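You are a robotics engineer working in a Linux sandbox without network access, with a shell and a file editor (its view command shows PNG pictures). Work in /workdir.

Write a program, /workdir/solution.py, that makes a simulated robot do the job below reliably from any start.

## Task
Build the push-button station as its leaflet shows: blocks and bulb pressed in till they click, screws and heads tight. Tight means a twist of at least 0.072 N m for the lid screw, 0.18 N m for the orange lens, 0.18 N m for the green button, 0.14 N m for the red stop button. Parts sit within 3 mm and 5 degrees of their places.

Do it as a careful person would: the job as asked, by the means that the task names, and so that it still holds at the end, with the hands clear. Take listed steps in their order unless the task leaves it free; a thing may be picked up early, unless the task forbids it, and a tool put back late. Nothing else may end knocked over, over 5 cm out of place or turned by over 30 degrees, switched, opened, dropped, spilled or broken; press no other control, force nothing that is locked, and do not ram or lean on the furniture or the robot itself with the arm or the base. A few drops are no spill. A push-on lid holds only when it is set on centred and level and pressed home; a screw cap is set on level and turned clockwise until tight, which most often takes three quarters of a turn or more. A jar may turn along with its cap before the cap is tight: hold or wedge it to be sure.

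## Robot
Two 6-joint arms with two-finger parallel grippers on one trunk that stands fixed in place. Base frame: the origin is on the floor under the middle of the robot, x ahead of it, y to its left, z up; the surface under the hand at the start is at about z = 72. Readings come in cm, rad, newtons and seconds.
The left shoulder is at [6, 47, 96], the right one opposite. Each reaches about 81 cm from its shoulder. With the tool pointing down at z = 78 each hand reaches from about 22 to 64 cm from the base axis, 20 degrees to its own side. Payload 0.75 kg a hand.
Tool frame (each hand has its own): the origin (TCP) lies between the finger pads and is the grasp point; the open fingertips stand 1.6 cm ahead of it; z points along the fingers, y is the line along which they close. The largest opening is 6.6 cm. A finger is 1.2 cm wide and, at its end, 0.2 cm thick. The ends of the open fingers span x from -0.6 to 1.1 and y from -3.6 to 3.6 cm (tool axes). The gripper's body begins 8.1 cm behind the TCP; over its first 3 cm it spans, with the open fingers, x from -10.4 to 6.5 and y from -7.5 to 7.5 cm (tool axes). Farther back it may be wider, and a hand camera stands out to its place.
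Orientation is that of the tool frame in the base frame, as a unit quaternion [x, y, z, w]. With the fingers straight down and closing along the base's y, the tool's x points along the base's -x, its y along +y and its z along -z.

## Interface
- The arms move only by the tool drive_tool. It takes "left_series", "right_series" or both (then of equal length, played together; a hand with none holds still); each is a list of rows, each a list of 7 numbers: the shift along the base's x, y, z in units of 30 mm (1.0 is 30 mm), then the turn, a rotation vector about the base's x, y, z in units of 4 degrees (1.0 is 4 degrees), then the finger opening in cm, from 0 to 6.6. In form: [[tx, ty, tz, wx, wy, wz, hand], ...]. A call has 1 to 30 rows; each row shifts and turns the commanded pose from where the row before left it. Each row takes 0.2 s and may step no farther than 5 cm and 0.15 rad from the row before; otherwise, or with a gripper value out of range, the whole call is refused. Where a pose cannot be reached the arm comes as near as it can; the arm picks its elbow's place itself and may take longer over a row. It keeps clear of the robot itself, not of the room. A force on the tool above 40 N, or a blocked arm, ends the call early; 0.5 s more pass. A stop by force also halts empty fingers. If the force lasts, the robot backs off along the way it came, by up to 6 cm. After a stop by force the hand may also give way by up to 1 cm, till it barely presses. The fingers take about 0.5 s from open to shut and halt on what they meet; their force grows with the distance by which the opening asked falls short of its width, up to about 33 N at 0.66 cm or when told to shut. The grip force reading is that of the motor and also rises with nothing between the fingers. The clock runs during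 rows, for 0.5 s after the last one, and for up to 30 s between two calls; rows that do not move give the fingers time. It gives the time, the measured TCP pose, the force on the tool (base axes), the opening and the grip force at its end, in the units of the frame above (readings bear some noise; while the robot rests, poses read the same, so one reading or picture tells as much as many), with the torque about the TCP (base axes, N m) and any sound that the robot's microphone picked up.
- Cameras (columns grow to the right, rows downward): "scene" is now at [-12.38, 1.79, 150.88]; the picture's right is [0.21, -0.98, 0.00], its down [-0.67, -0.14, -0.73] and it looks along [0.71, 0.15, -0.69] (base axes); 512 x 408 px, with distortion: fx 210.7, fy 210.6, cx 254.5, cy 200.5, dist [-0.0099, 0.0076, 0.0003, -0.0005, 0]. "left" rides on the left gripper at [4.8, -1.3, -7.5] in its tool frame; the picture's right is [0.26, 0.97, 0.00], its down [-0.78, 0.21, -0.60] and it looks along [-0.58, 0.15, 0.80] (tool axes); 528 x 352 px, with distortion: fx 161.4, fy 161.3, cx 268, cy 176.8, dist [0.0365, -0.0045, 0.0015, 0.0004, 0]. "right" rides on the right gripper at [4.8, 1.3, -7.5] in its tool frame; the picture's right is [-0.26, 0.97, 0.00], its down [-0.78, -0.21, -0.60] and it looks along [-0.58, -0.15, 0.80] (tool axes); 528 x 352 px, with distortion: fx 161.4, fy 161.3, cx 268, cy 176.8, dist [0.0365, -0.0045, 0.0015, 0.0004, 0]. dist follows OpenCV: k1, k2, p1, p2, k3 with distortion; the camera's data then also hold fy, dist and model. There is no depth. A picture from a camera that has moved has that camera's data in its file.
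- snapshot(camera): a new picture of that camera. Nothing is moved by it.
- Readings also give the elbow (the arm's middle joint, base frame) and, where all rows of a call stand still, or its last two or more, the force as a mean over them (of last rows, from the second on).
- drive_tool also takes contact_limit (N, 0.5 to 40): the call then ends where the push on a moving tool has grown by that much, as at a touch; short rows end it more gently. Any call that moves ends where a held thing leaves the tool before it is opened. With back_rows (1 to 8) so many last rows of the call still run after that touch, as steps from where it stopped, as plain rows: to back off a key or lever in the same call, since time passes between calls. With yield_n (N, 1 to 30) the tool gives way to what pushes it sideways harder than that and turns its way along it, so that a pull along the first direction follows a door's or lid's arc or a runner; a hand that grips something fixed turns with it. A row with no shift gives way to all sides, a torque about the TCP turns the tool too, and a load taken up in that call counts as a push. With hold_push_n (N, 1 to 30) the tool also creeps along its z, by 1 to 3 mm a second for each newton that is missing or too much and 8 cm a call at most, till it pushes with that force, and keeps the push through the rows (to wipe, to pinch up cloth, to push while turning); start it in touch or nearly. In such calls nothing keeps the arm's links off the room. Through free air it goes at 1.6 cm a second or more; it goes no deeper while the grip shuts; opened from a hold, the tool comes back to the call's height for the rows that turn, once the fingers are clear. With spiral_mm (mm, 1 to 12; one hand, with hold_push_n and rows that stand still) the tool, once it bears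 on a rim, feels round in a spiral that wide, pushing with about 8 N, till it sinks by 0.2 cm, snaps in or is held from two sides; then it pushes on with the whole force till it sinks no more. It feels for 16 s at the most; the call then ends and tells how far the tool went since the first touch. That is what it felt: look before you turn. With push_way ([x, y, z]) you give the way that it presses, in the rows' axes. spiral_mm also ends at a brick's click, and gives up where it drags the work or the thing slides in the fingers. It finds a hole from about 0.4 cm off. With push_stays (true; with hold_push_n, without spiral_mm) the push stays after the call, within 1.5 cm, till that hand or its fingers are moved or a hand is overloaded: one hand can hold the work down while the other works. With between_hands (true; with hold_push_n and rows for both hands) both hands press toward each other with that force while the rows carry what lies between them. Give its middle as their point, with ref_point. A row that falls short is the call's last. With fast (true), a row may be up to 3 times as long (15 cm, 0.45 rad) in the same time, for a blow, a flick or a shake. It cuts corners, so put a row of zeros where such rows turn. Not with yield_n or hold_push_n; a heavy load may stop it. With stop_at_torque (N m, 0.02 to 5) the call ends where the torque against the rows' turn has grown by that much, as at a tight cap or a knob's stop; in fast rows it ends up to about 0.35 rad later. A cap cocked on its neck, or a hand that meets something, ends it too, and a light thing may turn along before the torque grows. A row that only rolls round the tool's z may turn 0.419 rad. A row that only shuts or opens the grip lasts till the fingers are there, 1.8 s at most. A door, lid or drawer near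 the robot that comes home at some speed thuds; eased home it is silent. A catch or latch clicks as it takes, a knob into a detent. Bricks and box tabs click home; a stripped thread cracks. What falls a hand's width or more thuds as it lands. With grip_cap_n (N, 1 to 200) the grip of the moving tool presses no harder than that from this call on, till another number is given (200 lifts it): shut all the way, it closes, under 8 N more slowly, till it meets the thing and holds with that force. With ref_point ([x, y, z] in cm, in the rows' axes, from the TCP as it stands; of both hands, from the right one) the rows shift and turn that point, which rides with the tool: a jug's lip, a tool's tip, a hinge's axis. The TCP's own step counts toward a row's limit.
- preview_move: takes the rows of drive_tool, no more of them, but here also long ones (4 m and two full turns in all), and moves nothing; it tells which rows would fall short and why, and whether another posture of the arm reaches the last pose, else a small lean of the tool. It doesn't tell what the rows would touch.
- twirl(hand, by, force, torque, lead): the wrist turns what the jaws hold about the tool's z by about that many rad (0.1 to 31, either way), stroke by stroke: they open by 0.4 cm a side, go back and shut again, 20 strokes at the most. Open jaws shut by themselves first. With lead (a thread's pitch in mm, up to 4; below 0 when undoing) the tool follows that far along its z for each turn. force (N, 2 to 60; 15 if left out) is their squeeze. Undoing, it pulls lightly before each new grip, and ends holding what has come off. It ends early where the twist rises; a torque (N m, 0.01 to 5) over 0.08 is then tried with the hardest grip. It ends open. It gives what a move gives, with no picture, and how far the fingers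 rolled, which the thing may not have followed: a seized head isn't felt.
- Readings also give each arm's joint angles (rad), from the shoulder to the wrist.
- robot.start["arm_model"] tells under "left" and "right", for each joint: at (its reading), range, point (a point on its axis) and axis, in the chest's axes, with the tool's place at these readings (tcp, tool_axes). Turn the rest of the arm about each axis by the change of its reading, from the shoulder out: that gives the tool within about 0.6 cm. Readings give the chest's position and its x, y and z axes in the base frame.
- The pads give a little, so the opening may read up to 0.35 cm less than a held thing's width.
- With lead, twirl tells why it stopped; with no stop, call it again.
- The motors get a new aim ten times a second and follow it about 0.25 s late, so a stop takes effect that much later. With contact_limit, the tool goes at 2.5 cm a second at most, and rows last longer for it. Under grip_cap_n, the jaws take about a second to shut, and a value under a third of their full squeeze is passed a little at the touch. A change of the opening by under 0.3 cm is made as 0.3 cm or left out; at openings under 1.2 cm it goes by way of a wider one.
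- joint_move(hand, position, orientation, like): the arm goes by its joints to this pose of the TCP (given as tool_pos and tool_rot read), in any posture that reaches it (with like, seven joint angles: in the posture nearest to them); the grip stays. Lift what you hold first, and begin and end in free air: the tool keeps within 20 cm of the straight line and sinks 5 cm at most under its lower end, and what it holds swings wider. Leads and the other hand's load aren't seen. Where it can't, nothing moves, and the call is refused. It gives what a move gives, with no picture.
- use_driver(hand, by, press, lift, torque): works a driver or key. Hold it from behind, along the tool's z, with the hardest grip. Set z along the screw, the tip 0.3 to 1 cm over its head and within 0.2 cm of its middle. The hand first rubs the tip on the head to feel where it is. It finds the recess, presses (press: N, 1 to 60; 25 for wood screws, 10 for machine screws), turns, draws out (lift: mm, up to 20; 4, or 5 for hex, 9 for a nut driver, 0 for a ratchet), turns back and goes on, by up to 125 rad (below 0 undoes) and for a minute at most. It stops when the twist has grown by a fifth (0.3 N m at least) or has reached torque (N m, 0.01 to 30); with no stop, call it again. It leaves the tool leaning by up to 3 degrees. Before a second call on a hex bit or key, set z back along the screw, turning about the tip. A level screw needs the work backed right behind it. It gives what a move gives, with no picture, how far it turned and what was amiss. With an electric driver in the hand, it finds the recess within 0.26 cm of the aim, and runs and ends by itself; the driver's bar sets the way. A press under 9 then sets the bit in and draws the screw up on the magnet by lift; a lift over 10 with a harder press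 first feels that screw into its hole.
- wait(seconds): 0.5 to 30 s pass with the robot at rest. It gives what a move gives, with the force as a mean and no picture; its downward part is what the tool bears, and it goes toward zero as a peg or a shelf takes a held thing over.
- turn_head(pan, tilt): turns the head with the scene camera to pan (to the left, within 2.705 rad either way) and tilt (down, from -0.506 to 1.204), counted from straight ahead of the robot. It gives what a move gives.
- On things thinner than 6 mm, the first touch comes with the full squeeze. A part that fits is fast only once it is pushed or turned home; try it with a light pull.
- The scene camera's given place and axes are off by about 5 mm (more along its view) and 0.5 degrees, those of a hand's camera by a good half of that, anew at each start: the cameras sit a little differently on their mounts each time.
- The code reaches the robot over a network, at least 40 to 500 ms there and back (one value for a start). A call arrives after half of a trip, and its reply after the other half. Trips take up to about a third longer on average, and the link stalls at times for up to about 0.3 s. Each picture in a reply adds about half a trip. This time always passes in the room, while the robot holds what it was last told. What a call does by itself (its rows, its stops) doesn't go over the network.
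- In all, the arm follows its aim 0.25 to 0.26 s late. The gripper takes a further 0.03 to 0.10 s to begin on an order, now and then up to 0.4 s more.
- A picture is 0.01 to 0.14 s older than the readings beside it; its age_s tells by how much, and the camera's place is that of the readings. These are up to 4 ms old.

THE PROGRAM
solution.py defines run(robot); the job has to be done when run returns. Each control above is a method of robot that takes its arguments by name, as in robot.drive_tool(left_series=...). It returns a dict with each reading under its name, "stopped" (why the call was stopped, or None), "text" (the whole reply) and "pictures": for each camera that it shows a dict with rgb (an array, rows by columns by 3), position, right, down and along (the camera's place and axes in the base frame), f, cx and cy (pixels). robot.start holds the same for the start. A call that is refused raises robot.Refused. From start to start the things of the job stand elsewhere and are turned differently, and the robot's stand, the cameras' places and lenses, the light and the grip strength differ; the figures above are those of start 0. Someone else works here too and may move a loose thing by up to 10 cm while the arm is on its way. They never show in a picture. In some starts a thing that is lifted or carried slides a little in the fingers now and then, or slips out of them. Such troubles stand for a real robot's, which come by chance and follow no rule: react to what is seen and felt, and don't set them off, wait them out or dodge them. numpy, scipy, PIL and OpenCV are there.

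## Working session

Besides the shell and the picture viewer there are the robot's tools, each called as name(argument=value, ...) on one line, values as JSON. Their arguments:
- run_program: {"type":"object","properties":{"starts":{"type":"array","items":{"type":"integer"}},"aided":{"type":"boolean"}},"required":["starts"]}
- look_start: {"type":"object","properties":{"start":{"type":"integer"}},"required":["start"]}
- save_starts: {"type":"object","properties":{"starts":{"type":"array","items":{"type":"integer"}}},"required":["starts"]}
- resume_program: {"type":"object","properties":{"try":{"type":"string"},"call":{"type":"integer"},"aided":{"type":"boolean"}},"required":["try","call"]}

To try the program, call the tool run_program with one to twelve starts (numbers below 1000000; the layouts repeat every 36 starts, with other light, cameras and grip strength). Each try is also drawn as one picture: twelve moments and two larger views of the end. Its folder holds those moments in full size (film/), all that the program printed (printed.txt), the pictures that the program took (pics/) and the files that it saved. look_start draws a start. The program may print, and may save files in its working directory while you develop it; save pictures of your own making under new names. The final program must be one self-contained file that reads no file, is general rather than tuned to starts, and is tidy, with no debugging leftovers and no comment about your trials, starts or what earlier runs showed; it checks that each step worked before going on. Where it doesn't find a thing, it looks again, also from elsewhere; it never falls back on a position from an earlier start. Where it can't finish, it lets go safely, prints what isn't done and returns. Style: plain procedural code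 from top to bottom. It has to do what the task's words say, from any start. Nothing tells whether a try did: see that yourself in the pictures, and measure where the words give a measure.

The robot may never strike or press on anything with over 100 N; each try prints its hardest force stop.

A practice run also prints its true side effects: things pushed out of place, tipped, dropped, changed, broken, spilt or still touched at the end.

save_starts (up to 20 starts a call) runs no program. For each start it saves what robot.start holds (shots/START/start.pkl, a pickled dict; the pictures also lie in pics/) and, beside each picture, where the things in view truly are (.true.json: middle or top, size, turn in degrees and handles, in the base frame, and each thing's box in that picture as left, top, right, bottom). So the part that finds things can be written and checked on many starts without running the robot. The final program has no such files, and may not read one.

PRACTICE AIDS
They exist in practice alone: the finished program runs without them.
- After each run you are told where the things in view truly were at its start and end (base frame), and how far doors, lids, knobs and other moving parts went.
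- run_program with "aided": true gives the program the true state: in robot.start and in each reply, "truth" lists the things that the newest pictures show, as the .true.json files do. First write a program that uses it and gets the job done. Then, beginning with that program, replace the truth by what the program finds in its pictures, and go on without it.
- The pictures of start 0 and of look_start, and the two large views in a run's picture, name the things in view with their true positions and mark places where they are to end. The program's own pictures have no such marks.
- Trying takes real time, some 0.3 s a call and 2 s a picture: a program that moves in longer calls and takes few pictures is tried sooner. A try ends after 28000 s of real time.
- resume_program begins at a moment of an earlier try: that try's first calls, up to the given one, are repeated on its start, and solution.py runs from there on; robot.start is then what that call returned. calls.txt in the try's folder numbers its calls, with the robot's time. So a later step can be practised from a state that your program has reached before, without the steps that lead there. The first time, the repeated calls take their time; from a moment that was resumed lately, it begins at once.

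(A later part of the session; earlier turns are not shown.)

```bash
cd /workdir && cat src/30_vision* src/40_arm* src/45_room*
```

```text
# ---------------------------------------------------------------- fitting shapes to pictures
# A view holds a picture, its lens, its camera's pose and the solids that ride in front of it.

def light_of(rgb):
    """A picture in linear light, in which a blurred edge is symmetric."""
    return cv2.GaussianBlur(255 * (rgb.astype(np.float32) / 255) ** 2.2, (0, 0), 0.5)


def view_of(picture):
    lens = np.array([[picture["f"], 0, picture["cx"]], [0, picture.get("fy", picture["f"]), picture["cy"]], [0, 0, 1]])
    axes = Rotation.from_matrix(np.c_[picture["right"], picture["down"], picture["along"]]).as_matrix()
    rgb = np.asarray(picture["rgb"], np.uint8)
    return {"rgb": rgb, "tone": light_of(rgb), "lens": lens, "dist": np.array(picture.get("dist", [0] * 5), float),
            "camera": pose(axes, picture["position"]), "solids": []}


def project(view, points):
    """Pixels and depths of points in the base frame."""
    local = (np.asarray(points, float) - view["camera"][:3, 3]) @ view["camera"][:3, :3]
    depth = np.maximum(local[..., 2], 1e-3)
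    x, y = np.clip(local[..., 0] / depth, -2.2, 2.2), np.clip(local[..., 1] / depth, -1.6, 1.6)
    k1, k2, p1, p2 = view["dist"][:4]
    r2 = x * x + y * y
    scale = 1 + k1 * r2 + k2 * r2 * r2
    bent = np.stack([x * scale + 2 * p1 * x * y + p2 * (r2 + 2 * x * x),
                     y * scale + 2 * p2 * x * y + p1 * (r2 + 2 * y * y)], axis=-1)
    return bent * view["lens"].diagonal()[:2] + view["lens"][:2, 2], local[..., 2]


def rays(view, pixels):
    flat = cv2.undistortPoints(np.asarray(pixels, float).reshape(-1, 1, 2), view["lens"], view["dist"])[:, 0]
    return unit(np.c_[flat, np.ones(len(flat))] @ view["camera"][:3, :3].T)


def on_level(view, pixels, z):
    """Where the lines of sight through pixels meet the height z."""
    eye, way = view["camera"][:3, 3], rays(view, pixels)
    return eye + way * ((z - eye[2]) / np.minimum(way[:, 2:], -1e-3))


def in_picture(view, pixels, depth, margin=4):
    rows, columns = view["rgb"].shape[:2]
    return (depth > 2) & (pixels > margin).all(-1) & (pixels < (columns - margin, rows - margin)).all(-1)


def first_hit(eye, points, solids, inset=0.02):
    """At what share of the way from the eye to each point the first solid is met; 1 if none is."""
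    shares = np.ones(len(points))
    sight = points - eye
    way = unit(sight)
    for corners, planes in solids:
        middle = corners.mean(0)
        radius2, offset = ((corners - middle) ** 2).sum(1).max(), middle - eye
        near = np.flatnonzero(offset @ offset - (way @ offset) ** 2 < radius2)
        if len(near):
            rate = planes[:, :3] @ sight[near].T + 1e-12
            crossing = -(planes[:, :3] @ eye + planes[:, 3] + inset)[:, None] / rate
            enter, leave = np.where(rate < 0, crossing, 0).max(0).clip(0), np.where(rate > 0, crossing, 1).min(0)
            shares[near] = np.minimum(shares[near], np.where(enter < leave, enter, 1))
    return shares


def hidden(eye, points, solids, inset=0.02):
    """Which points lie behind or inside one of the solids."""
    return first_hit(eye, points, solids, inset) < 1


def sample(image, pixels):
    return cv2.remap(image, pixels.astype(np.float32), None, cv2.INTER_LINEAR, borderMode=cv2.BORDER_REPLICATE)


def visible_edges(view, shape, T, others=()):
    """Numbers of the edge rows that the camera can see when the shape is at T."""
    edges, eye = shape["edges"], apply(inverse(T), view["camera"][:3, 3])
    sight = eye - edges[:, :3]
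    first, second = (sight * edges[:, 6:9]).sum(1) > 0, (sight * edges[:, 9:12]).sum(1) > 0
    keep = np.flatnonzero((first != second) | (first & (edges[:, 12] > 0)))
    keep = keep[in_picture(view, *project(view, apply(T, edges[keep, :3])))]
    keep = keep[~hidden(eye, edges[keep, :3], shape["solids"])]
    return keep[~hidden(view["camera"][:3, 3], apply(T, edges[keep, :3]), view["solids"] + list(others))]


def edge_pixels(view, edges, T):
    """For edge rows: points, pixels, normals in the picture, and the length in pixels that each stands for."""
    points = apply(T, edges[:, :3])
    pixels = project(view, points)[0]
    along = (project(view, points + 0.01 * edges[:, 3:6] @ T[:3, :3].T)[0] - pixels) / 0.01
    return points, pixels, unit(along[:, ::-1] * (1, -1)), np.linalg.norm(along, axis=1) * edges[:, 13]


def edge_candidates(view, pixels, normals, reach):
    """Offsets along the normals, and strengths (0 to 1), of the three clearest steps in colour near each pixel."""
    steps = np.arange(-reach - 1.5, reach + 1.6, 0.5)
    line = pixels[:, None] + steps[None, :, None] * normals[:, None]
    aside = (normals[:, ::-1] * (1, -1))[:, None]
    strips = [sample(view["tone"], line + k * aside) for k in (-1, 0, 1)]
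    profile = sum(strips) / 3
    across = np.linalg.norm(profile[:, 4:] + profile[:, 3:-1] - profile[:, 1:-3] - profile[:, :-4], axis=2) / 3
    along = np.linalg.norm(strips[2] - strips[0], axis=2)[:, 3:-3] / 2
    before, here, after = across[:, :-2], across[:, 1:-1], across[:, 2:]
    contrast = np.maximum(here - 1.2 * along, 0) * 20 / (profile[:, 3:-3].mean(2) + 2) ** 0.75
    peaks = np.where((here > before) & (here >= after), contrast, 0)
    best = np.argsort(-peaks, axis=1)[:, :3]
    offsets = steps[3:-3] + 0.25 * (after - before) / np.maximum(2 * here - before - after, 1e-6)
    strength = np.take_along_axis(peaks, best, 1)
    return np.take_along_axis(offsets, best, 1).clip(-99, 99), strength ** 2 / (strength ** 2 + 3.0 ** 2)


def pixel_gradient(view, points, pixels, normals):
    """How far each pixel moves along its normal for a shift of its point."""
    return np.stack([((project(view, points + 0.01 * axis)[0] - pixels) * normals).sum(1) / 0.01
                     for axis in np.eye(3)], axis=1)


def edge_evidence(view, shape, T, reach, others=()):
    """For each visible edge: how it moves in the picture as T is nudged, the steps in colour near it, its weight."""
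    edges = shape["edges"][visible_edges(view, shape, T, others)]
    if not len(edges):
        return np.zeros((0, 6)), np.zeros((0, 3)), np.zeros((0, 3)), np.zeros(0)
    points, pixels, normals, spans = edge_pixels(view, edges, T)
    gradient = pixel_gradient(view, points, pixels, normals)
    slopes = np.c_[gradient, np.cross(points - T[:3, 3], gradient)]
    return (slopes, *edge_candidates(view, pixels, normals, reach), np.minimum(spans, 6))


def best_step(evidence, known, pull, reach):
    """The step that best explains the evidence and the prior residuals; the share of edges found; their length."""
    slopes, offsets, strengths, weights = map(np.concatenate, zip(*evidence))
    step = np.zeros(slopes.shape[1])
    for width in np.geomspace(0.7 * reach, max(0.2 * reach, 0.5), 6):
        match = strengths * np.exp(-0.5 * ((offsets - (slopes @ step)[:, None]) / width) ** 2)
        share = match / (match.sum(1, keepdims=True) + 0.15) * (weights / (6 * width ** 2))[:, None]
        normal = (slopes.T * share.sum(1)) @ slopes + pull.T @ pull + 1e-3 * np.eye(len(step))
        step = np.linalg.solve(normal, slopes.T @ (share * offsets).sum(1) - pull.T @ known)
    match = strengths * np.exp(-0.5 * ((offsets - (slopes @ step)[:, None]) / 0.7) ** 2)
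    return step, match.max(1) @ weights / (weights.sum() + 1e-9), weights.sum()


def fit(views, shape, T, prior, reaches=(6, 3, 2), others=()):
    """Moves a shape from T onto the edges in the views.

    prior(T) gives residuals, in standard deviations, for what else is known about the pose.
    Returns the pose, the share of the visible edges that were found, and their length in pixels.
    """
    for reach in reaches:
        known = prior(T)
        pull = np.stack([(prior(nudge(T, 1e-4 * axis)) - known) / 1e-4 for axis in np.eye(6)], axis=1)
        evidence = [edge_evidence(view, shape, T, reach, others) for view in views]
        step, found, length = best_step(evidence, known, pull, reach)
        T = nudge(T, step)
    return T, found, length


def best_fit(results):
    return max(results, key=lambda result: result[1])


def near_pose(T0, shift_sd, turn_sd):
    """A prior that ties a pose to T0 (cm and degrees, one number or one for each base axis)."""
    spread = np.r_[np.ones(3) * shift_sd, np.radians(np.ones(3) * turn_sd)]
    return lambda T: difference(T, T0) / spread


def edges_found(views, shape, T, others=()):
    """The share of a shape's edges that show where they would be at T."""
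    return fit(views, shape, T, near_pose(T, 0.03, 0.3), (2,), others)[1]
# ---------------------------------------------------------------- the arms: readings, errors and fine motion
# An arm's "errors" are the shift (3) and tilt (2) of its base, its joint offsets (6) and its camera's offset (6).

ERROR_SPREAD = np.r_[0.5, 0.5, 0.4, np.radians([0.5, 0.5, 0.8, 0.7, 0.7, 3, 3, 3]), 0.3, 0.3, 0.5, np.radians([0.3] * 3)]
FRICTION = np.array([5.2, 12, 7, 2, 3, 5]) / 1000
SAG = np.array([0, 0.40, 0.52, 0.8, 1.0, 0]) / 1000
STIFFNESS = np.array([43, 250, 227, 78, 60, 10.4])


class Setback(Exception):
    """A step did not work and has to be begun again."""


def new_arm(hand):
    return {"hand": hand, "errors": np.zeros(17), "play": np.zeros(6), "opening": 6.6, "aim": None, "synced": False,
            "holds": None, "in hand": None, "as gripped": None}


def base_of(hand, errors):
    return shift(shoulder(hand) + errors[:3]) @ pose(rot([*errors[3:5], 0])) @ shift(-shoulder(hand))


def tool_at(hand, errors, q):
    return base_of(hand, errors) @ forward(hand, q + errors[5:11])


def camera_at(hand, errors, q):
    return tool_at(hand, errors, q) @ nudge(MOUNT[hand], errors[11:17])


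def tool_pose(arm, q=None):
    """Where the tool truly is at the joint readings q, or now."""
    return tool_at(arm["hand"], arm["errors"], arm["q"] if q is None else q)


def readings_for(arm, T):
    """The joint readings at which the tool truly is at T."""
    return joints_for(arm["hand"], inverse(base_of(arm["hand"], arm["errors"])) @ T) - arm["errors"][5:11]


def blend(hand, angles, T):
    """Joint angles from two noisy readings of them: the angles themselves and a tool pose."""
    trust = 1 / np.r_[[0.012] * 3, [0.0008] * 3]
    rows = np.vstack([jacobian(hand, angles) * trust[:, None], np.eye(6) / 0.0005])
    return angles + np.linalg.lstsq(rows, np.r_[difference(T, forward(hand, angles)) * trust, np.zeros(6)], rcond=None)[0]


def take_readings(cell, reply):
    for hand, arm in cell["arms"].items():
        T = pose(Rotation.from_quat(reply[hand + "_tool_rot"]).as_matrix(), reply[hand + "_tool_pos"])
        arm["q"] = blend(hand, np.array(reply[hand + "_joint angles"])[[0, 1, 3, 4, 5, 6]], T)
        arm["gap"] = reply[hand + "_finger_gap"]
        arm["force"] = np.array(reply.get(hand + "_mean force", reply[hand + "_wrist_force"]), float)
        arm["moment"] = np.array(reply[hand + "_moment"], float)
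    cell["clicks"] += sum("snap" in line or "click" in line for line in reply["text"].split("\n") if line.startswith("heard"))


def rows_between(hand, start, end):
    """Rows that follow the straight line between two sets of joint angles."""
    roll_only = np.abs(end - start)[:5].max() < 1e-6
    count = 1
    while True:
        poses = [forward(hand, start + (end - start) * k / count) for k in range(count + 1)]
        steps = np.array([difference(b, a) for a, b in zip(poses, poses[1:])])
        excess = max(np.linalg.norm(steps[:, :3], axis=1).max() / 4.0,
                     np.linalg.norm(steps[:, 3:], axis=1).max() / (0.4 if roll_only else 0.145))
        if excess <= 1:
            return np.c_[steps[:, :3] / 3, np.degrees(steps[:, 3:]) / 4].tolist()
        count = max(count + 1, int(count * excess))


def drive(cell, arm, aims, opening=None, **limits):
    """Sends the motors through the joint aims. Returns why the arm stopped early, or None."""
    hand, rows = arm["hand"], []
    if opening is not None:
        arm["opening"] = float(np.clip(opening, 0, 6.6))
    for aim in aims:
        rows += [row + [arm["opening"]] for row in rows_between(hand, arm["aim"], aim)]
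        arm["aim"] = aim
    for first in range(0, len(rows), 30):
        reply = cell["robot"].drive_tool(**{hand + "_series": rows[first:first + 30]}, **limits)
        take_readings(cell, reply)
        stop = reply["stopped"] or ("out of reach" if "out of reach" in reply["text"] else None)
        if stop:
            arm["aim"], arm["synced"] = arm["q"].copy(), False
            return stop
    return None


def sag(hand, q):
    """What has to be added to joint aims to bear the arm's own weight."""
    T, axes, points = arm_chain(hand, q)
    return SAG * (axes * np.cross(apply(T, (0.6, 0, -10.5)) - points, Z)).sum(1)


def synchronise(cell, arm):
    """In free air: gives the motors an aim that is known exactly, at the place where the arm is."""
    aim = arm["q"] + sag(arm["hand"], arm["q"])
    T = forward(arm["hand"], aim)
    try:
        reply = cell["robot"].joint_move(hand=arm["hand"], position=T[:3, 3].tolist(), like=np.insert(aim, 2, 0).tolist(),
                                         orientation=Rotation.from_matrix(T[:3, :3]).as_quat().tolist())
    except cell["robot"].Refused:
        arm["aim"] = arm["q"].copy() if arm["aim"] is None else arm["aim"]
        return
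    take_readings(cell, reply)
    arm["aim"], arm["synced"] = aim, not reply["stopped"]


def send(cell, arm, aims, opening=None):
    stop = drive(cell, arm, aims, opening)
    if stop:
        raise Setback(f"the {arm['hand']} arm stopped: {stop}")


def aims_along(arm, path, push):
    """The joint aims that take an arm through a path of joint readings, against its weight and its friction, as it pushes."""
    aims = []
    for before, q in zip([arm["q"], *path], path):
        arm["play"] = np.clip(arm["play"] + (q - before) / FRICTION, -1, 1)
        aims.append(q + sag(arm["hand"], q) + FRICTION * arm["play"] + bearing(arm, push, q))
    return aims


def follow(cell, arm, path, opening=None, push=np.zeros(3)):
    send(cell, arm, aims_along(arm, path, push), opening)


def glide(cell, arm, T):
    """Takes the tool to T along a straight line, to within some millimetres."""
    start = tool_pose(arm)
    step = difference(T, start)
    count = int(np.linalg.norm(step[:3]) / 1.5 + np.linalg.norm(step[3:]) / 0.14) + 1
    follow(cell, arm, [readings_for(arm, nudge(start, step * (k + 1) / count)) for k in range(count)])


def shift_command(cell, arm, ways, opening=None):
    """Shifts the commanded pose by each of the ways, all counted from where it is now."""
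    command = forward(arm["hand"], arm["aim"])
    send(cell, arm, [joints_for(arm["hand"], shift(way) @ command) for way in ways], opening)


def set_fingers(cell, arm, opening, rows=2):
    send(cell, arm, [arm["aim"]] * rows, opening)


def align(cell, arm, T, point, tolerance, up=Z):
    """In free air: comes down onto T again and again, till a point of the tool is over its place.

    Friction and the coarse steps of the motors spoil small corrections. So each try comes the same way,
    from above and from one side, with the same commanded orientation. Returns by how much the point is off.
    """
    hand, q = arm["hand"], readings_for(arm, T)
    aside = unit(np.cross(Z, T[:3, 3] - shoulder(hand)))
    rates = np.linalg.solve(jacobian(hand, q), np.c_[np.r_[-up, 0, 0, 0], np.r_[-aside, 0, 0, 0]])
    side = 1 if rates[0, 0] * rates[0, 1] >= 0 else -1
    play = (rates @ (1.5, 0.7 * side) / FRICTION).clip(-1, 1)
    command = forward(hand, q + sag(hand, q) + FRICTION * play)
    ways = [2.0 * up, 2.2 * up + 0.8 * side * aside, 2.2 * up + 0.8 * side * aside] + [k * up for k in (2.0, 1.2, 0.7, 0.3, 0)]
    for tries in range(10):
        send(cell, arm, [joints_for(hand, shift(way) @ command) for way in ways])
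        arm["play"] = play
        miss = apply(tool_pose(arm), point) - apply(T, point)
        if np.linalg.norm(miss - (miss @ up) * up) < tolerance * (1 + tries / 8) and -0.15 < miss @ up < 0.3:
            break
        command = shift(-miss * max(1 - 0.2 * tries, 0.5)) @ command
    return miss


def bears(arm):
    return arm["force"][2] > 4


def lower(cell, arm, point, goal, up=Z, give=0.45, gently=False):
    """Comes down till a point of the tool is level with the goal, or till it bears on something.

    Returns how high above the goal it has stayed.
    """
    height, lost = (apply(tool_pose(arm), point) - goal) @ up, 0
    for _ in range(25):
        if height < 0.06 or lost > give or (gently and bears(arm)):
            break
        step = np.clip(0.7 * height, 0.14, 0.2 if gently else 0.25 if lost > 0.15 else 0.45)
        shift_command(cell, arm, [-step * up])
        before, height = height, (apply(tool_pose(arm), point) - goal) @ up
        lost = max(0, lost + step - 1.3 * (before - height))
    return height


def bearing(arm, force, q=None):
    """What has to be added to the joint aims for the tool to exert a force (N), at the joint readings q or now."""
    return jacobian(arm["hand"], arm["q"] if q is None else q)[:3].T @ force / 100 / STIFFNESS


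def photograph(cell, arm):
    hand = arm["hand"]
    view = view_of(cell["robot"].snapshot(camera=hand)["pictures"][hand])
    view.update(hand=hand, gap=arm["gap"], q=blend(hand, arm["q"], view["camera"] @ inverse(MOUNT[hand])))
    return place_view(view, arm["errors"])


def place_view(view, errors):
    """Puts a hand's picture, and the fingers in it, where they truly were."""
    view["tool"] = tool_at(view["hand"], errors, view["q"])
    view["camera"] = camera_at(view["hand"], errors, view["q"])
    view["solids"] = moved(join(fingers(view["gap"]), RAIL), view["tool"])["solids"]
    return view
# ---------------------------------------------------------------- what stands in the way
# A relief is a map of the highest thing over each spot of the bench.

MAP_CORNER, MAP_STEP, MAP_SIZE = np.array([10.0, -70.0]), 0.2, (450, 700)
BODY_POINTS = np.array([(x, y, -8.1) for x in np.linspace(-10.4, 6.5, 7) for y in np.linspace(-7.5, 7.5, 6)]
                       + [(x, y, -20) for x in (-5, 5) for y in (-4, 4)])


def finger_points(gap):
    return np.array([(x, side * (gap / 2 + y), 1.6 - back)
                     for back in (0, 0.3, 0.6, 1, 1.5, 2.1, 2.8, 3.6, 4.6, 6.2) for side in (1, -1)
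                     for x in np.linspace(-0.17 - 0.36 * back, 0.81 + 0.28 * back, 3)
                     for y in (0.1 * back, min(0.22 + 0.43 * back, 2.8))])


def solids_of(cell, name):
    shape, T = {"board": FIXTURES, "case": CASE, "leaflet": EASEL}.get(name) or PARTS[name]["shape"], cell["poses"][name]
    back = inverse(T)
    return [(apply(T, corners), planes @ back) for corners, planes in shape["solids"]]


def solids_about(cell, without=()):
    """The solids of the robot's deck and of everything that is known to stand on the bench."""
    return [solid for name in cell["poses"] if name not in without for solid in solids_of(cell, name)] + DECK["solids"]


def station_shape(cell):
    return join(CASE, *[moved(PARTS[name]["shape"], T) for name, T in cell["fitted"].items()])


def move_station(cell, T):
    """Notes a new pose of the case, and with it of all that is fitted to it."""
    case = standing(*T[:2, 3], BOARD_TOP, yaw_of(T))
    cell["poses"].update({name: case @ place for name, place in cell["fitted"].items()}, case=case)


def raised(heights, solids):
    """A relief with some more solids on it."""
    added = np.full(MAP_SIZE, TABLE, np.float32)
    for corners, _ in sorted(solids, key=lambda solid: solid[0][:, 2].max()):
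        outline = cv2.convexHull(((corners[:, 1::-1] - MAP_CORNER[::-1]) / MAP_STEP * 16).astype(np.int32))
        cv2.fillConvexPoly(added, outline, corners[:, 2].max(), shift=4)
    return np.maximum(heights, added)


def relief(cell, without=()):
    """The relief as it is ("fine") and with a margin ("wide")."""
    fine = raised(TABLE, solids_about(cell, without))
    return {"fine": fine, "wide": cv2.dilate(fine, cv2.getStructuringElement(cv2.MORPH_ELLIPSE, (17, 17)))}


def height_at(heights, points):
    cells = np.rint((points[..., :2] - MAP_CORNER) / MAP_STEP).astype(int)
    return heights[cells[..., 0].clip(0, MAP_SIZE[0] - 1), cells[..., 1].clip(0, MAP_SIZE[1] - 1)]


def clearance(heights, T, points):
    """How high above a relief the lowest of some points is, for one pose of them or for many."""
    placed = apply(T, points)
    return (placed[..., 2] - height_at(heights, placed)).min(-1)


def travel(cell, arm, T, opening=None):
    """Takes the tool to T by its joints, lifting it and what it holds over all that lies on the way."""
    if not arm["synced"]:
        synchronise(cell, arm)
    start, end = arm["q"], readings_for(arm, T)
    path = np.linspace(start, end, int((np.abs(end - start) / (0.06, 0.06, 0.1, 0.14, 0.12, 0.14)).max()) + 2)
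    cloud = [finger_points(arm["gap"]), BODY_POINTS] + ([] if opening is None else [finger_points(opening)])
    if arm["holds"]:
        cloud.append(apply(arm["in hand"], PARTS[arm["holds"]]["shape"]["edges"][::4, :3]))
    room, tools = relief(cell)["wide"], np.array([tool_pose(arm, q) for q in path])
    lifts = np.pad((1.5 - clearance(room, tools, np.vstack(cloud))).clip(0, 15), 1)
    lifts = np.max([lifts[:-2], lifts[1:-1], lifts[2:]], axis=0)
    lifts = np.minimum(np.maximum.accumulate(lifts), np.maximum.accumulate(lifts[::-1])[::-1])
    path[:, 1] -= lifts / np.linalg.norm((tools[:, :3, 3] - shoulder(arm["hand"]))[:, :2], axis=1)
    follow(cell, arm, [*path, end], opening)
```

```bash
cd /workdir && cat src/70_planning* src/80_handling* src/85_fitting*
```

```text
# ---------------------------------------------------------------- planning grips and regrips

def grips_of(part):
    """Every way to hold a part: the tool's poses in the part's frame, the widths gripped and the costs."""
    grips = []
    for middle, axis, width, cost in part["grips"]:
        points = finger_points(width + 0.15)
        for turn, flip, bite in product(np.radians(range(0, 360, 10)), (1, -1), part["bites"]):
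            along = rot(turn * axis) @ (np.cross(Y, axis) if axis[2] else -Z)
            R = np.c_[np.cross(flip * axis, along), flip * axis, along]
            G = pose(R, middle - R @ (PAD_X, 0, FINGER_TIP - bite))
            placed = apply(G, points)
            if not any(((placed @ planes[:, :3].T + planes[:, 3]).max(1) < 0).any() for _, planes in part["shape"]["solids"]):
                grips.append((G, width, cost + 1.5 * (part["bites"][0] - bite)))
    return [np.array(column) for column in zip(*grips)]


def alike(part, T):
    """The poses in which a part looks as it does at T, as far as they matter for gripping it."""
    turns = part["turns"]
    if turns == ROUND and abs(T[2, 2]) < 0.75:
        T, turns = T @ pose(rot_z(atan2(T[2, 1], T[2, 0]))), 2
    return [T @ pose(rot_z(2 * pi * k / turns)) for k in range(turns)]


def posture_cost(q):
    """High where the arm is near its limits or nearly straight in the elbow or the wrist."""
    within = ((q > JOINT_LOW + 0.1) & (q < JOINT_HIGH - (0.1, 0.01, 0.1, 0.1, 0.1, 0.1))).all(-1)
    within &= (q[..., 2] > 0.5) & (np.abs(q[..., 3]) < 2) & (q[..., 4] > 0.22)
    return np.where(within, 6 * (1.05 - q[..., 2]).clip(0) ** 2 + 3 * (0.75 - q[..., 4]).clip(0) ** 2
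                    + 30 * (q[..., 1] - 1.18).clip(0) + 0.01 * q[..., 5] ** 2, np.inf)


def holding_costs(arm, room, poses, grips):
    """For each pose of a part and each grip, how awkward it is to take the part or to let it go."""
    tools, widths, _ = grips
    heights = np.einsum("pi,gij->pgj", poses[:, 2, :3], tools[:, :3, :3])
    costs = np.full(heights.shape[:2], np.inf)
    for width in np.unique(widths):
        p, g = np.nonzero((heights[..., 2] < -0.45) & (np.abs(heights[..., 1]) < 0.6) & (widths == width))
        T = poses[p] @ tools[g]
        cost = posture_cost(readings_for(arm, T)) + 0.4 * np.arccos(-T[:, 2, 2].clip(-1, 1)) ** 2 + 2 * T[:, 2, 1] ** 2
        p, g, T, cost = (column[np.isfinite(cost)] for column in (p, g, T, cost))
        tight = clearance(room["fine"], T, np.vstack([finger_points(width + 0.1), finger_points(width + 0.6)]))
        spread = clearance(room["fine"], T, finger_points(width + 1.5))
        body = clearance(room["wide"], T, BODY_POINTS)
        cost += 4 * (0.15 - tight).clip(0) + 0.3 * (spread < 0) + 0.7 * (1 - body).clip(0) ** 2
        costs[p, g] = np.where((tight > 0) & (body > -1.5), cost, np.inf)
    return costs


def free_spots(cell, room, radius):
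    """Bare spots of the bench on which a part can be put down: one handy for each arm and two between them."""
    heights = raised(room["fine"], moved(join(DRIVER_BAY, *cell["lanes"]), cell["poses"]["board"])["solids"])
    points = np.dstack([*(np.indices(MAP_SIZE) * MAP_STEP + MAP_CORNER[:, None, None]), heights])
    levels = [np.uint8((np.abs(heights - level) < 0.05) & on_bench(cell, points)) for level in (BOARD_TOP, TABLE)]
    space = sum(cv2.distanceTransform(bare, cv2.DIST_L2, 5) for bare in levels) * MAP_STEP - 1.5 * levels[1]
    space, points = space[::5, ::5], points[::5, ::5]
    left, right = (np.linalg.norm((points - shoulder(hand))[..., :2], axis=-1) for hand in SIDE)
    cramped = 4 * (radius + 3.5 - space).clip(0) + 1000 * (space < radius + 0.7)
    spots = []
    for cost in (np.abs(left - 44), np.abs(right - 44), 2 * np.maximum(left, right), 2 * np.maximum(left, right)):
        if cramped.min() < 1000:
            spots.append(points.reshape(-1, 3)[(cost + cramped + 0.05 * np.abs(points[..., 1])).argmin()])
            cramped = cramped + 1000 * (np.linalg.norm(points - spots[-1], axis=-1) < 5)
    return spots


def resting_places(cell, room, part):
    """Poses in which a part can be put down, each with its cost."""
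    return [(resting(part, R, spot, spot[2]), 1.5 + 0.3 * k) for spot in free_spots(cell, room, part["radius"])
            for k, up in enumerate(part["rests"][:part["steady"]]) for R in turned_up(part, [up])]


def plan(cell, name, goals):
    """The first move of the easiest way to bring a part to one of the goal poses, with regrips where needed."""
    part, room = PARTS[name], relief(cell, [name])
    arms, grips = list(cell["arms"].values()), grips_of(part)
    for stops in ([], resting_places(cell, room, part)):
        places = [(cell["poses"][name], np.inf)] + [(T, 0) for T in goals] + stops
        owner, poses = map(np.array, zip(*[(k, T) for k, (place, _) in enumerate(places) for T in alike(part, place)]))
        final = (owner > 0) & (owner <= len(goals))
        costs = np.array([holding_costs(arm, room, poses, grips) for arm in arms]) * (1 + final[:, None])
        costs += 6 * (name in SCREWS) * np.outer(final, np.arccos(-grips[0][:, 2, 2].clip(-1, 1)) ** 2)
        tolls, remaining = np.array([toll for _, toll in places])[owner], np.where(final, 0, np.inf)
        for _ in range(4):
            leaving = costs + remaining[:, None]
            taking = costs + leaving.min(1, keepdims=True) + grips[2]
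            best = np.minimum.reduceat(taking.min((0, 2)), np.searchsorted(owner, range(len(places))))
            remaining = np.where(final, 0, best[owner] + tolls)
        if best[0] < 1.7:
            break
    if not np.isfinite(best[0]):
        raise Setback(f"there is no way to take the {name} to its place")
    first = taking[:, owner == 0]
    hand, start, grip = np.unravel_index(first.argmin(), first.shape)
    end = leaving[hand, :, grip].argmin()
    return {"arm": arms[hand], "from": poses[start], "to": poses[end], "final": final[end], "grip": grips[0][grip],
            "width": grips[1][grip], "cost": best[0]}


def costs_as_held(cell, arm, poses):
    """How awkward it is to bring the held part to each of some poses, as it now sits in the hand."""
    grips = [np.array([inverse(arm["in hand"])]), np.array([arm["gap"]]), None]
    return holding_costs(arm, relief(cell), np.array(poses), grips)[:, 0]
# ---------------------------------------------------------------- picking up and putting down

TIPS, PADS = np.array([PAD_X, 0, FINGER_TIP]), np.array([PAD_X, 0, 0.4])


def opening_for(cell, name, T, width):
    """The widest useful opening at which the fingers have room at T."""
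    room = relief(cell, [name])["fine"]
    roomy = [extra for extra in (2.0, 1.5, 1.0) if clearance(room, T, finger_points(width + extra + 0.3)) > 0]
    return width + max(roomy, default=0.6)


def grip(cell, arm):
    set_fingers(cell, arm, 0, 1)
    set_fingers(cell, arm, 0, 2)


def lift(cell, arm, height):
    shift_command(cell, arm, [k * Z for k in (0.5, *np.linspace(1.2, height, round(height)))])


def fit_in_hand(view, part, in_hand, others):
    """Fits a part that is pinched between the fingers: it can slide along the pads and pivot between them."""
    tool, pads, creep = view["tool"], shift(TIPS - 0.3 * Z), part["creep"]
    spread = np.r_[creep * np.array([1, 0.64, 1]), np.radians([2, 6, 2])]

    def prior(T):
        return difference(inverse(tool) @ T @ inverse(in_hand) @ pads, pads) / spread

    T, found, length = fit([view], part["shape"], tool @ in_hand, prior, (14,) * (creep > 0.2) + (8, 4, 2, 2), others)
    return inverse(tool) @ T, found * length / (length + 20)


def steely(view):
    """A view in which steel stands out, by its share of blue, and the lid's holes do not."""
    red, _, blue = view["rgb"].astype(np.float32).transpose(2, 0, 1)
    return {**view, "tone": cv2.GaussianBlur(np.dstack([(blue - 0.5 * red).clip(0) + 10] * 3), (0, 0), 0.5)}


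def fit_screw_point(view, in_hand):
    """Fits the point of a held screw, which pivots easily about its head."""
    tool, head, fits = view["tool"], shift(3.8 * Z), []
    for angle in np.linspace(-0.3, 0.3, 11):
        start = nudge(in_hand @ head, np.r_[0, 0, 0, 0, angle, 0])

        def prior(T):
            return difference(inverse(tool) @ T @ head, start) / (0.01, 0.01, 0.01, 0.03, 0.06, 0.01)

        T, found, length = fit([view], detail(SCREW, 0, 1.2), tool @ start @ inverse(head), prior, (3, 2, 2))
        fits.append((inverse(tool) @ T, found * min(length / 13, 1)))
    return best_fit(fits)


def look_at_hand(cell, arm):
    """Measures how the held part sits between the fingers.

    Returns the picture, with the part as a solid in it, and whether the part was made out.
    """
    view, part, others = photograph(cell, arm), PARTS[arm["holds"]], solids_about(cell)
    in_hand, found = fit_in_hand(view, part, arm["as gripped"], others)
    if found < 0.7:
        slides = [pose(rot_y(angle), TIPS + (x, 0, z)) @ shift(-TIPS) @ arm["as gripped"]
                  for x, z, angle in product((-0.4, 0, 0.4), (-0.3, 0.15, 0.6), (-0.5, 0, 0.5))]
        slid = best_fit([fit_in_hand(view, part, T, others) for T in slides])
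        if slid[1] > found + 0.1:
            in_hand, found = slid
            arm["as gripped"] = in_hand
    if arm["holds"] in SCREWS:
        pointed = fit_screw_point(steely(view), in_hand)
        in_hand, found = pointed if pointed[1] > 0.55 else (in_hand, found)
    elif arm["holds"] == "screwdriver":
        arm["as gripped"] = in_hand
    debug("hand", cell, view, part["shape"], view["tool"] @ in_hand, found, difference(in_hand @ inverse(arm["in hand"]) @ shift(TIPS), shift(TIPS)), arm["gap"])
    arm["in hand"] = in_hand
    view["solids"] = view["solids"] + moved(part["shape"], view["tool"] @ in_hand)["solids"]
    return view, found > 0.22 and arm["gap"] > 0.2


def pick(cell, name, move):
    """Takes a loose part from where it is seen at the last moment."""
    arm, part, width = move["arm"], PARTS[name], move["width"]
    T = move["from"] @ move["grip"]
    make_way(cell, arm)
    travel(cell, arm, shift(4.5 * unit(Z - T[:3, 2])) @ T, 6.6)
    view, prior = photograph(cell, arm), near_pose(move["from"], (0.3, 0.3, 0.05), (0.7, 0.7, 4))
    seen, found, _ = fit([view], part["shape"], move["from"], prior, (6, 3, 2), solids_about(cell, [name]))
    debug("hover", cell, view, part["shape"], seen, found, difference(seen, move["from"]))
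    if found < 0.22:
        raise Setback(f"the {name} is not where it was")
    if part["turns"] == ROUND:
        seen = seen @ pose(rot_z(-yaw_of(inverse(move["from"]) @ seen)))
    T = seen @ move["grip"]
    arm["opening"] = opening_for(cell, name, T, width)
    align(cell, arm, shift(0.6 * Z) @ T, TIPS, 0.1)
    lower(cell, arm, TIPS, apply(T, TIPS))
    grip(cell, arm)
    debug("grip", cell, arm["gap"], width, difference(tool_pose(arm), T))
    off = difference(inverse(T) @ tool_pose(arm), pose())
    arm["in hand"] = arm["as gripped"] = inverse(move["grip"] @ pose(rot_y(off[4]), off[:3] * (1, 0, 1)))
    arm["holds"] = name
    cell["poses"].pop(name)
    glide(cell, arm, shift(4 * Z) @ tool_pose(arm))
    if not (-0.45 < arm["gap"] - width < 0.3 and look_at_hand(cell, arm)[1]):
        raise Setback(f"the {name} was not gripped")


def let_go(cell, arm):
    name, T = arm["holds"], tool_pose(arm)
    cell["poses"][name], arm["holds"] = T @ arm["in hand"], None
    set_fingers(cell, arm, opening_for(cell, name, T, arm["gap"] + 0.1), 3)
    lift(cell, arm, 4)


def choose_turn(cell, arm, goal):
    """Of the turns in which the held part looks the same, goes by the handiest for a goal. Returns whether any will do."""
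    count = PARTS[arm["holds"]]["turns"]
    turns = [pose(rot_z(2 * pi * k / count)) for k in range(count)]
    costs = costs_as_held(cell, arm, [goal @ turn for turn in turns]) + 0.3 * (np.arange(count) > 0)
    for key in ("in hand", "as gripped"):
        arm[key] = arm[key] @ inverse(turns[costs.argmin()])
    return np.isfinite(costs.min())


def carry(cell, arm, goal, height):
    """Brings the held part to a height above a goal, also if it slides on the way. Returns the picture from there."""
    for _ in range(4):
        if not choose_turn(cell, arm, shift(Z) @ goal):
            break
        before = arm["in hand"]
        travel(cell, arm, shift(height * Z) @ goal @ inverse(before))
        view, held = look_at_hand(cell, arm)
        if held and np.linalg.norm(difference(arm["in hand"], before) * (1, 1, 1, 3, 3, 3)) < 0.5:
            return view
    raise Setback(f"the {arm['holds']} has slid in the fingers")


def put_down(cell, arm, goal):
    carry(cell, arm, goal, 3)
    middle, T = apply(arm["in hand"], PARTS[arm["holds"]]["middle"]), goal @ inverse(arm["in hand"])
    align(cell, arm, shift(0.5 * Z) @ T, middle, 0.5)
    lower(cell, arm, middle, apply(T, middle) - 0.1 * Z)
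    let_go(cell, arm)


def lay_aside(cell, arm):
    """Puts the held part on a free spot in whatever way the grip allows, feeling for the board."""
    room, part = relief(cell), PARTS[arm["holds"]]
    places, tolls = zip(*resting_places(cell, room, part))
    costs = costs_as_held(cell, arm, [shift(0.3 * Z) @ T for T in places]) + tolls
    if np.isfinite(costs.min()):
        T = places[costs.argmin()] @ inverse(arm["in hand"])
    else:
        spot = min(free_spots(cell, room, part["radius"]), key=lambda spot: np.linalg.norm(spot - shoulder(arm["hand"])))
        T = pointing(arm["hand"], spot, 10)
        T[2, 3] -= clearance(room["fine"], T, np.vstack([TIPS, apply(arm["in hand"], part["corners"])]))
    travel(cell, arm, shift(4 * Z) @ T)
    align(cell, arm, shift(2 * Z) @ T, TIPS, 0.5)
    lower(cell, arm, TIPS, apply(T, TIPS) - Z)
    let_go(cell, arm)
# ---------------------------------------------------------------- fitting parts
# A "place" is a part's pose in the frame of the case.

FEELING = [0.04 * k ** 0.5 * np.array([cos(2.4 * k), sin(2.4 * k)]) for k in (0, *range(9))]


def station_in(cell, view):
    """Where the case, with all that is fitted to it, appears in a view, and the share of its edges found."""
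    T, others = cell["poses"]["case"], solids_about(cell, ["case", *cell["fitted"]])
    result = fit([view], station_shape(cell), T, near_pose(T, (0.4, 0.4, 0.1), (0.5, 0.5, 2)), (8, 4, 2, 2), others)
    if result[1] < 0.6:
        starts = [T @ standing(x, y, 0, yaw) for x, y, yaw in product((-0.6, 0.6), (-0.6, 0.6), (-0.1, 0, 0.1))]
        result = best_fit([result] + [fit([view], station_shape(cell), start, near_pose(start, (0.5, 0.5, 0.1), (0.5, 0.5, 3)),
                                          (10, 5, 3, 2), others) for start in starts])
    debug("station", cell, view, station_shape(cell), result[0], result[1], difference(result[0], T))
    return result[:2]


def sight_station(cell, view):
    seen, found = station_in(cell, view)
    if found < 0.35:
        cell["lost"] = True
        raise Setback("the case is not where it was")
    move_station(cell, seen)
    return seen


def held_pose(arm):
    return tool_pose(arm) @ arm["in hand"]


def feel_round(cell, arm):
    """Lets the held part seek its hole under a light push."""
    rows = {arm["hand"] + "_series": [[0] * 6 + [arm["opening"]]] * 3}
    take_readings(cell, cell["robot"].drive_tool(**rows, hold_push_n=3, spiral_mm=3, push_way=[0, 0, -1]))
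    arm["aim"], arm["synced"] = arm["q"].copy(), False


def correct_depth(arm, excess):
    """A part that touches too high up is farther from the camera than it looked."""
    eye = inverse(tool_pose(arm)) @ camera_at(arm["hand"], arm["errors"], arm["q"])
    along = unit(arm["in hand"][:3, 3] - eye[:3, 3])
    arm["as gripped"] = shift(0.8 * np.clip(excess, -0.15, 0.3) * along) @ arm["in hand"]


def settle(cell, arm, place):
    """Lowers a part that has passed the rim. Returns whether it is seen to be in."""
    goal, proud = cell["poses"]["case"] @ place, PARTS[arm["holds"]]["proud"]
    lower(cell, arm, arm["in hand"][:3, 3], goal[:3, 3] + 0.5 * proud * Z, give=0.4)
    felt = difference(held_pose(arm), goal) * np.eye(6)[2]
    view, seen = look_at_hand(cell, arm)
    off = difference(held_pose(arm), sight_station(cell, view) @ place) if seen else felt
    debug("settled", cell, arm["holds"], off, arm["force"])
    return off[2] < proud + 0.25 and hypot(*off[:2]) < 0.5 and hypot(*off[3:5]) < 0.25


def sink_screw(cell, arm, place):
    """Lowers a screw through the lid, and stirs it till it drops into the case. Returns whether it is through the lid."""
    if bears(arm):
        return False
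    foot, goal = arm["in hand"][:3, 3], apply(cell["poses"]["case"] @ place, 0.3 * Z)
    height = lower(cell, arm, foot, goal + Z, give=0.4) + 1
    for stir in [0 * X] + [0.15 * k ** 0.5 * rot_z(2.4 * k) @ X for k in range(1, 7)]:
        if height > 0.22:
            way = (goal + stir - held_pose(arm)[:3, 3]) * (1, 1, 0)
            shift_command(cell, arm, [way + 0.2 * bears(arm) * Z])
            height = lower(cell, arm, foot, goal, give=0.25, gently=True)
            debug("stirred", cell, height, held_pose(arm)[:3, 3] - goal, arm["force"])
    return height < 1


def set_in(cell, arm, place):
    """Brings the held part over its place and feels its way past the rim."""
    name, clicks = arm["holds"], cell["clicks"]
    entry, proud = PARTS[name]["entry"], PARTS[name]["proud"]
    pivots = name.endswith(("screw", "plate"))
    for attempt, offset in enumerate(FEELING if pivots else FEELING[:5]):
        goal = sight_station(cell, carry(cell, arm, cell["poses"]["case"] @ place, entry + 3)) @ place
        align(cell, arm, shift((entry + 0.5) * Z) @ goal @ inverse(arm["in hand"]), arm["in hand"][:3, 3], 0.3)
        goal = sight_station(cell, look_at_hand(cell, arm)[0]) @ place
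        foot = arm["in hand"][:3, 3]
        align(cell, arm, shift((*offset, entry + 0.2)) @ goal @ inverse(arm["in hand"]), foot, 0.05)
        debug("aligned", cell, name, attempt, difference(held_pose(arm), goal))
        lower(cell, arm, foot, goal[:3, 3] + max(0.5 * proud, entry - 0.4) * Z, give=0.3, gently=pivots)
        sunk = entry - difference(held_pose(arm), goal)[2]
        debug("lower", cell, sunk, difference(held_pose(arm), goal), arm["force"])
        if sunk < 0.19:
            correct_depth(arm, -sunk)
            if attempt and not pivots:
                feel_round(cell, arm)
                sunk = entry - difference(held_pose(arm), goal)[2]
                debug("felt", cell, difference(held_pose(arm), goal), arm["force"])
        if (sunk >= 0.19 and (sink_screw if name in SCREWS else settle)(cell, arm, place)) or cell["clicks"] > clicks:
            return
        lift(cell, arm, entry + 2.5)
    raise Setback(f"the {name} did not go in")


def press_home(cell, arm, clicks):
    """Presses harder and harder till more clicks than these have been heard."""
    aim = arm["aim"]
    for force in range(8, 44, 4):
        if cell["clicks"] == clicks and np.linalg.norm(arm["force"]) < 32:
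            send(cell, arm, [aim + bearing(arm, -force * Z)] * 2)
            debug("press", cell, force, held_pose(arm)[:3, 3], arm["force"])
    send(cell, arm, [aim])
    if cell["clicks"] == clicks:
        raise Setback(f"the {arm['holds']} did not click")


def measure_fit(cell, arm, name, place):
    """How far a part sits from its place, as seen from three sides; None if it is not seen there."""
    shape, case = PARTS[name]["shape"], cell["poses"]["case"]
    views = look_from(cell, arm, close_poses(cell, arm, apply(case @ place, PARTS[name]["corners"].max(0) * Z), [name]))
    sightings = [station_in(cell, view) for view in views]
    move_station(cell, best_fit(sightings)[0])
    case = cell["poses"]["case"]
    for view, (seen, _) in zip(views, sightings):
        view["camera"] = case @ inverse(seen) @ view["camera"]
    starts, others = [case @ place, shift(0.5 * Z) @ case @ place, cell["poses"][name]], solids_about(cell, [name])
    T, found, _ = best_fit([fit(views, shape, T, near_pose(T, 0.3, 4), (6, 3, 2, 2), others) for T in starts])
    debug("check", cell, views[0], shape, T, name, found, difference(inverse(case) @ T, place), dump=views)
    cell["poses"][name] = T
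    if found < (0.3 if name in SNAPS else 0.42) or (name in SCREWS and edges_found([*map(steely, views)], shape, T, others) < 0.15):
        return None
    return difference(inverse(case) @ T, place)


def sits_well(name, off, proud):
    part = PARTS[name]
    if off is None:
        return False
    top = off[:3] + np.cross(off[3:], part["corners"].max(0) * Z)
    return (hypot(*top[:2]) < 0.3 and -0.17 < off[2] < proud + 0.15 and hypot(*off[3:5]) < 0.02 + 0.2 / part["radius"]
            and (part["turns"] == ROUND or abs(off[5]) < radians(4)))


def fetch(cell, name, goals):
    """Gets a part into a hand in a grip that suits one of the goals. Returns the arm and that goal."""
    for _ in range(6):
        locate(cell, name)
        move = plan(cell, name, goals)
        debug("PLAN", cell, name, move["arm"]["hand"], move["final"], move["cost"], move["width"], (move["from"] @ move["grip"])[:3, 2], (move["to"] @ move["grip"])[:3, 2])
        pick(cell, name, move)
        if move["final"]:
            return move["arm"], move["to"]
        put_down(cell, move["arm"], move["to"])
    raise Setback(f"no good grip on the {name} was found")


def install(cell, name):
    """Brings a part to its place in the station, and checks that it sits there."""
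    part, case = PARTS[name], cell["poses"]["case"]
    above = shift(0.5 * part["proud"] * Z)
    arm, goal = fetch(cell, name, [case @ shift(part["place"]) @ above])
    place, clicks = inverse(case) @ goal @ inverse(above), cell["clicks"]
    set_in(cell, arm, place)
    if name in SNAPS:
        press_home(cell, arm, clicks)
    let_go(cell, arm)
    off = measure_fit(cell, arm, name, place)
    if not sits_well(name, off, part["proud"]):
        raise Setback(f"the {name} does not sit in its place")
    cell["fitted"][name] = place
    for inside in SNAPS if name == "lid" else []:
        cell["fitted"].pop(inside, None), cell["poses"].pop(inside, None)
        cell["done"].append(inside)
```

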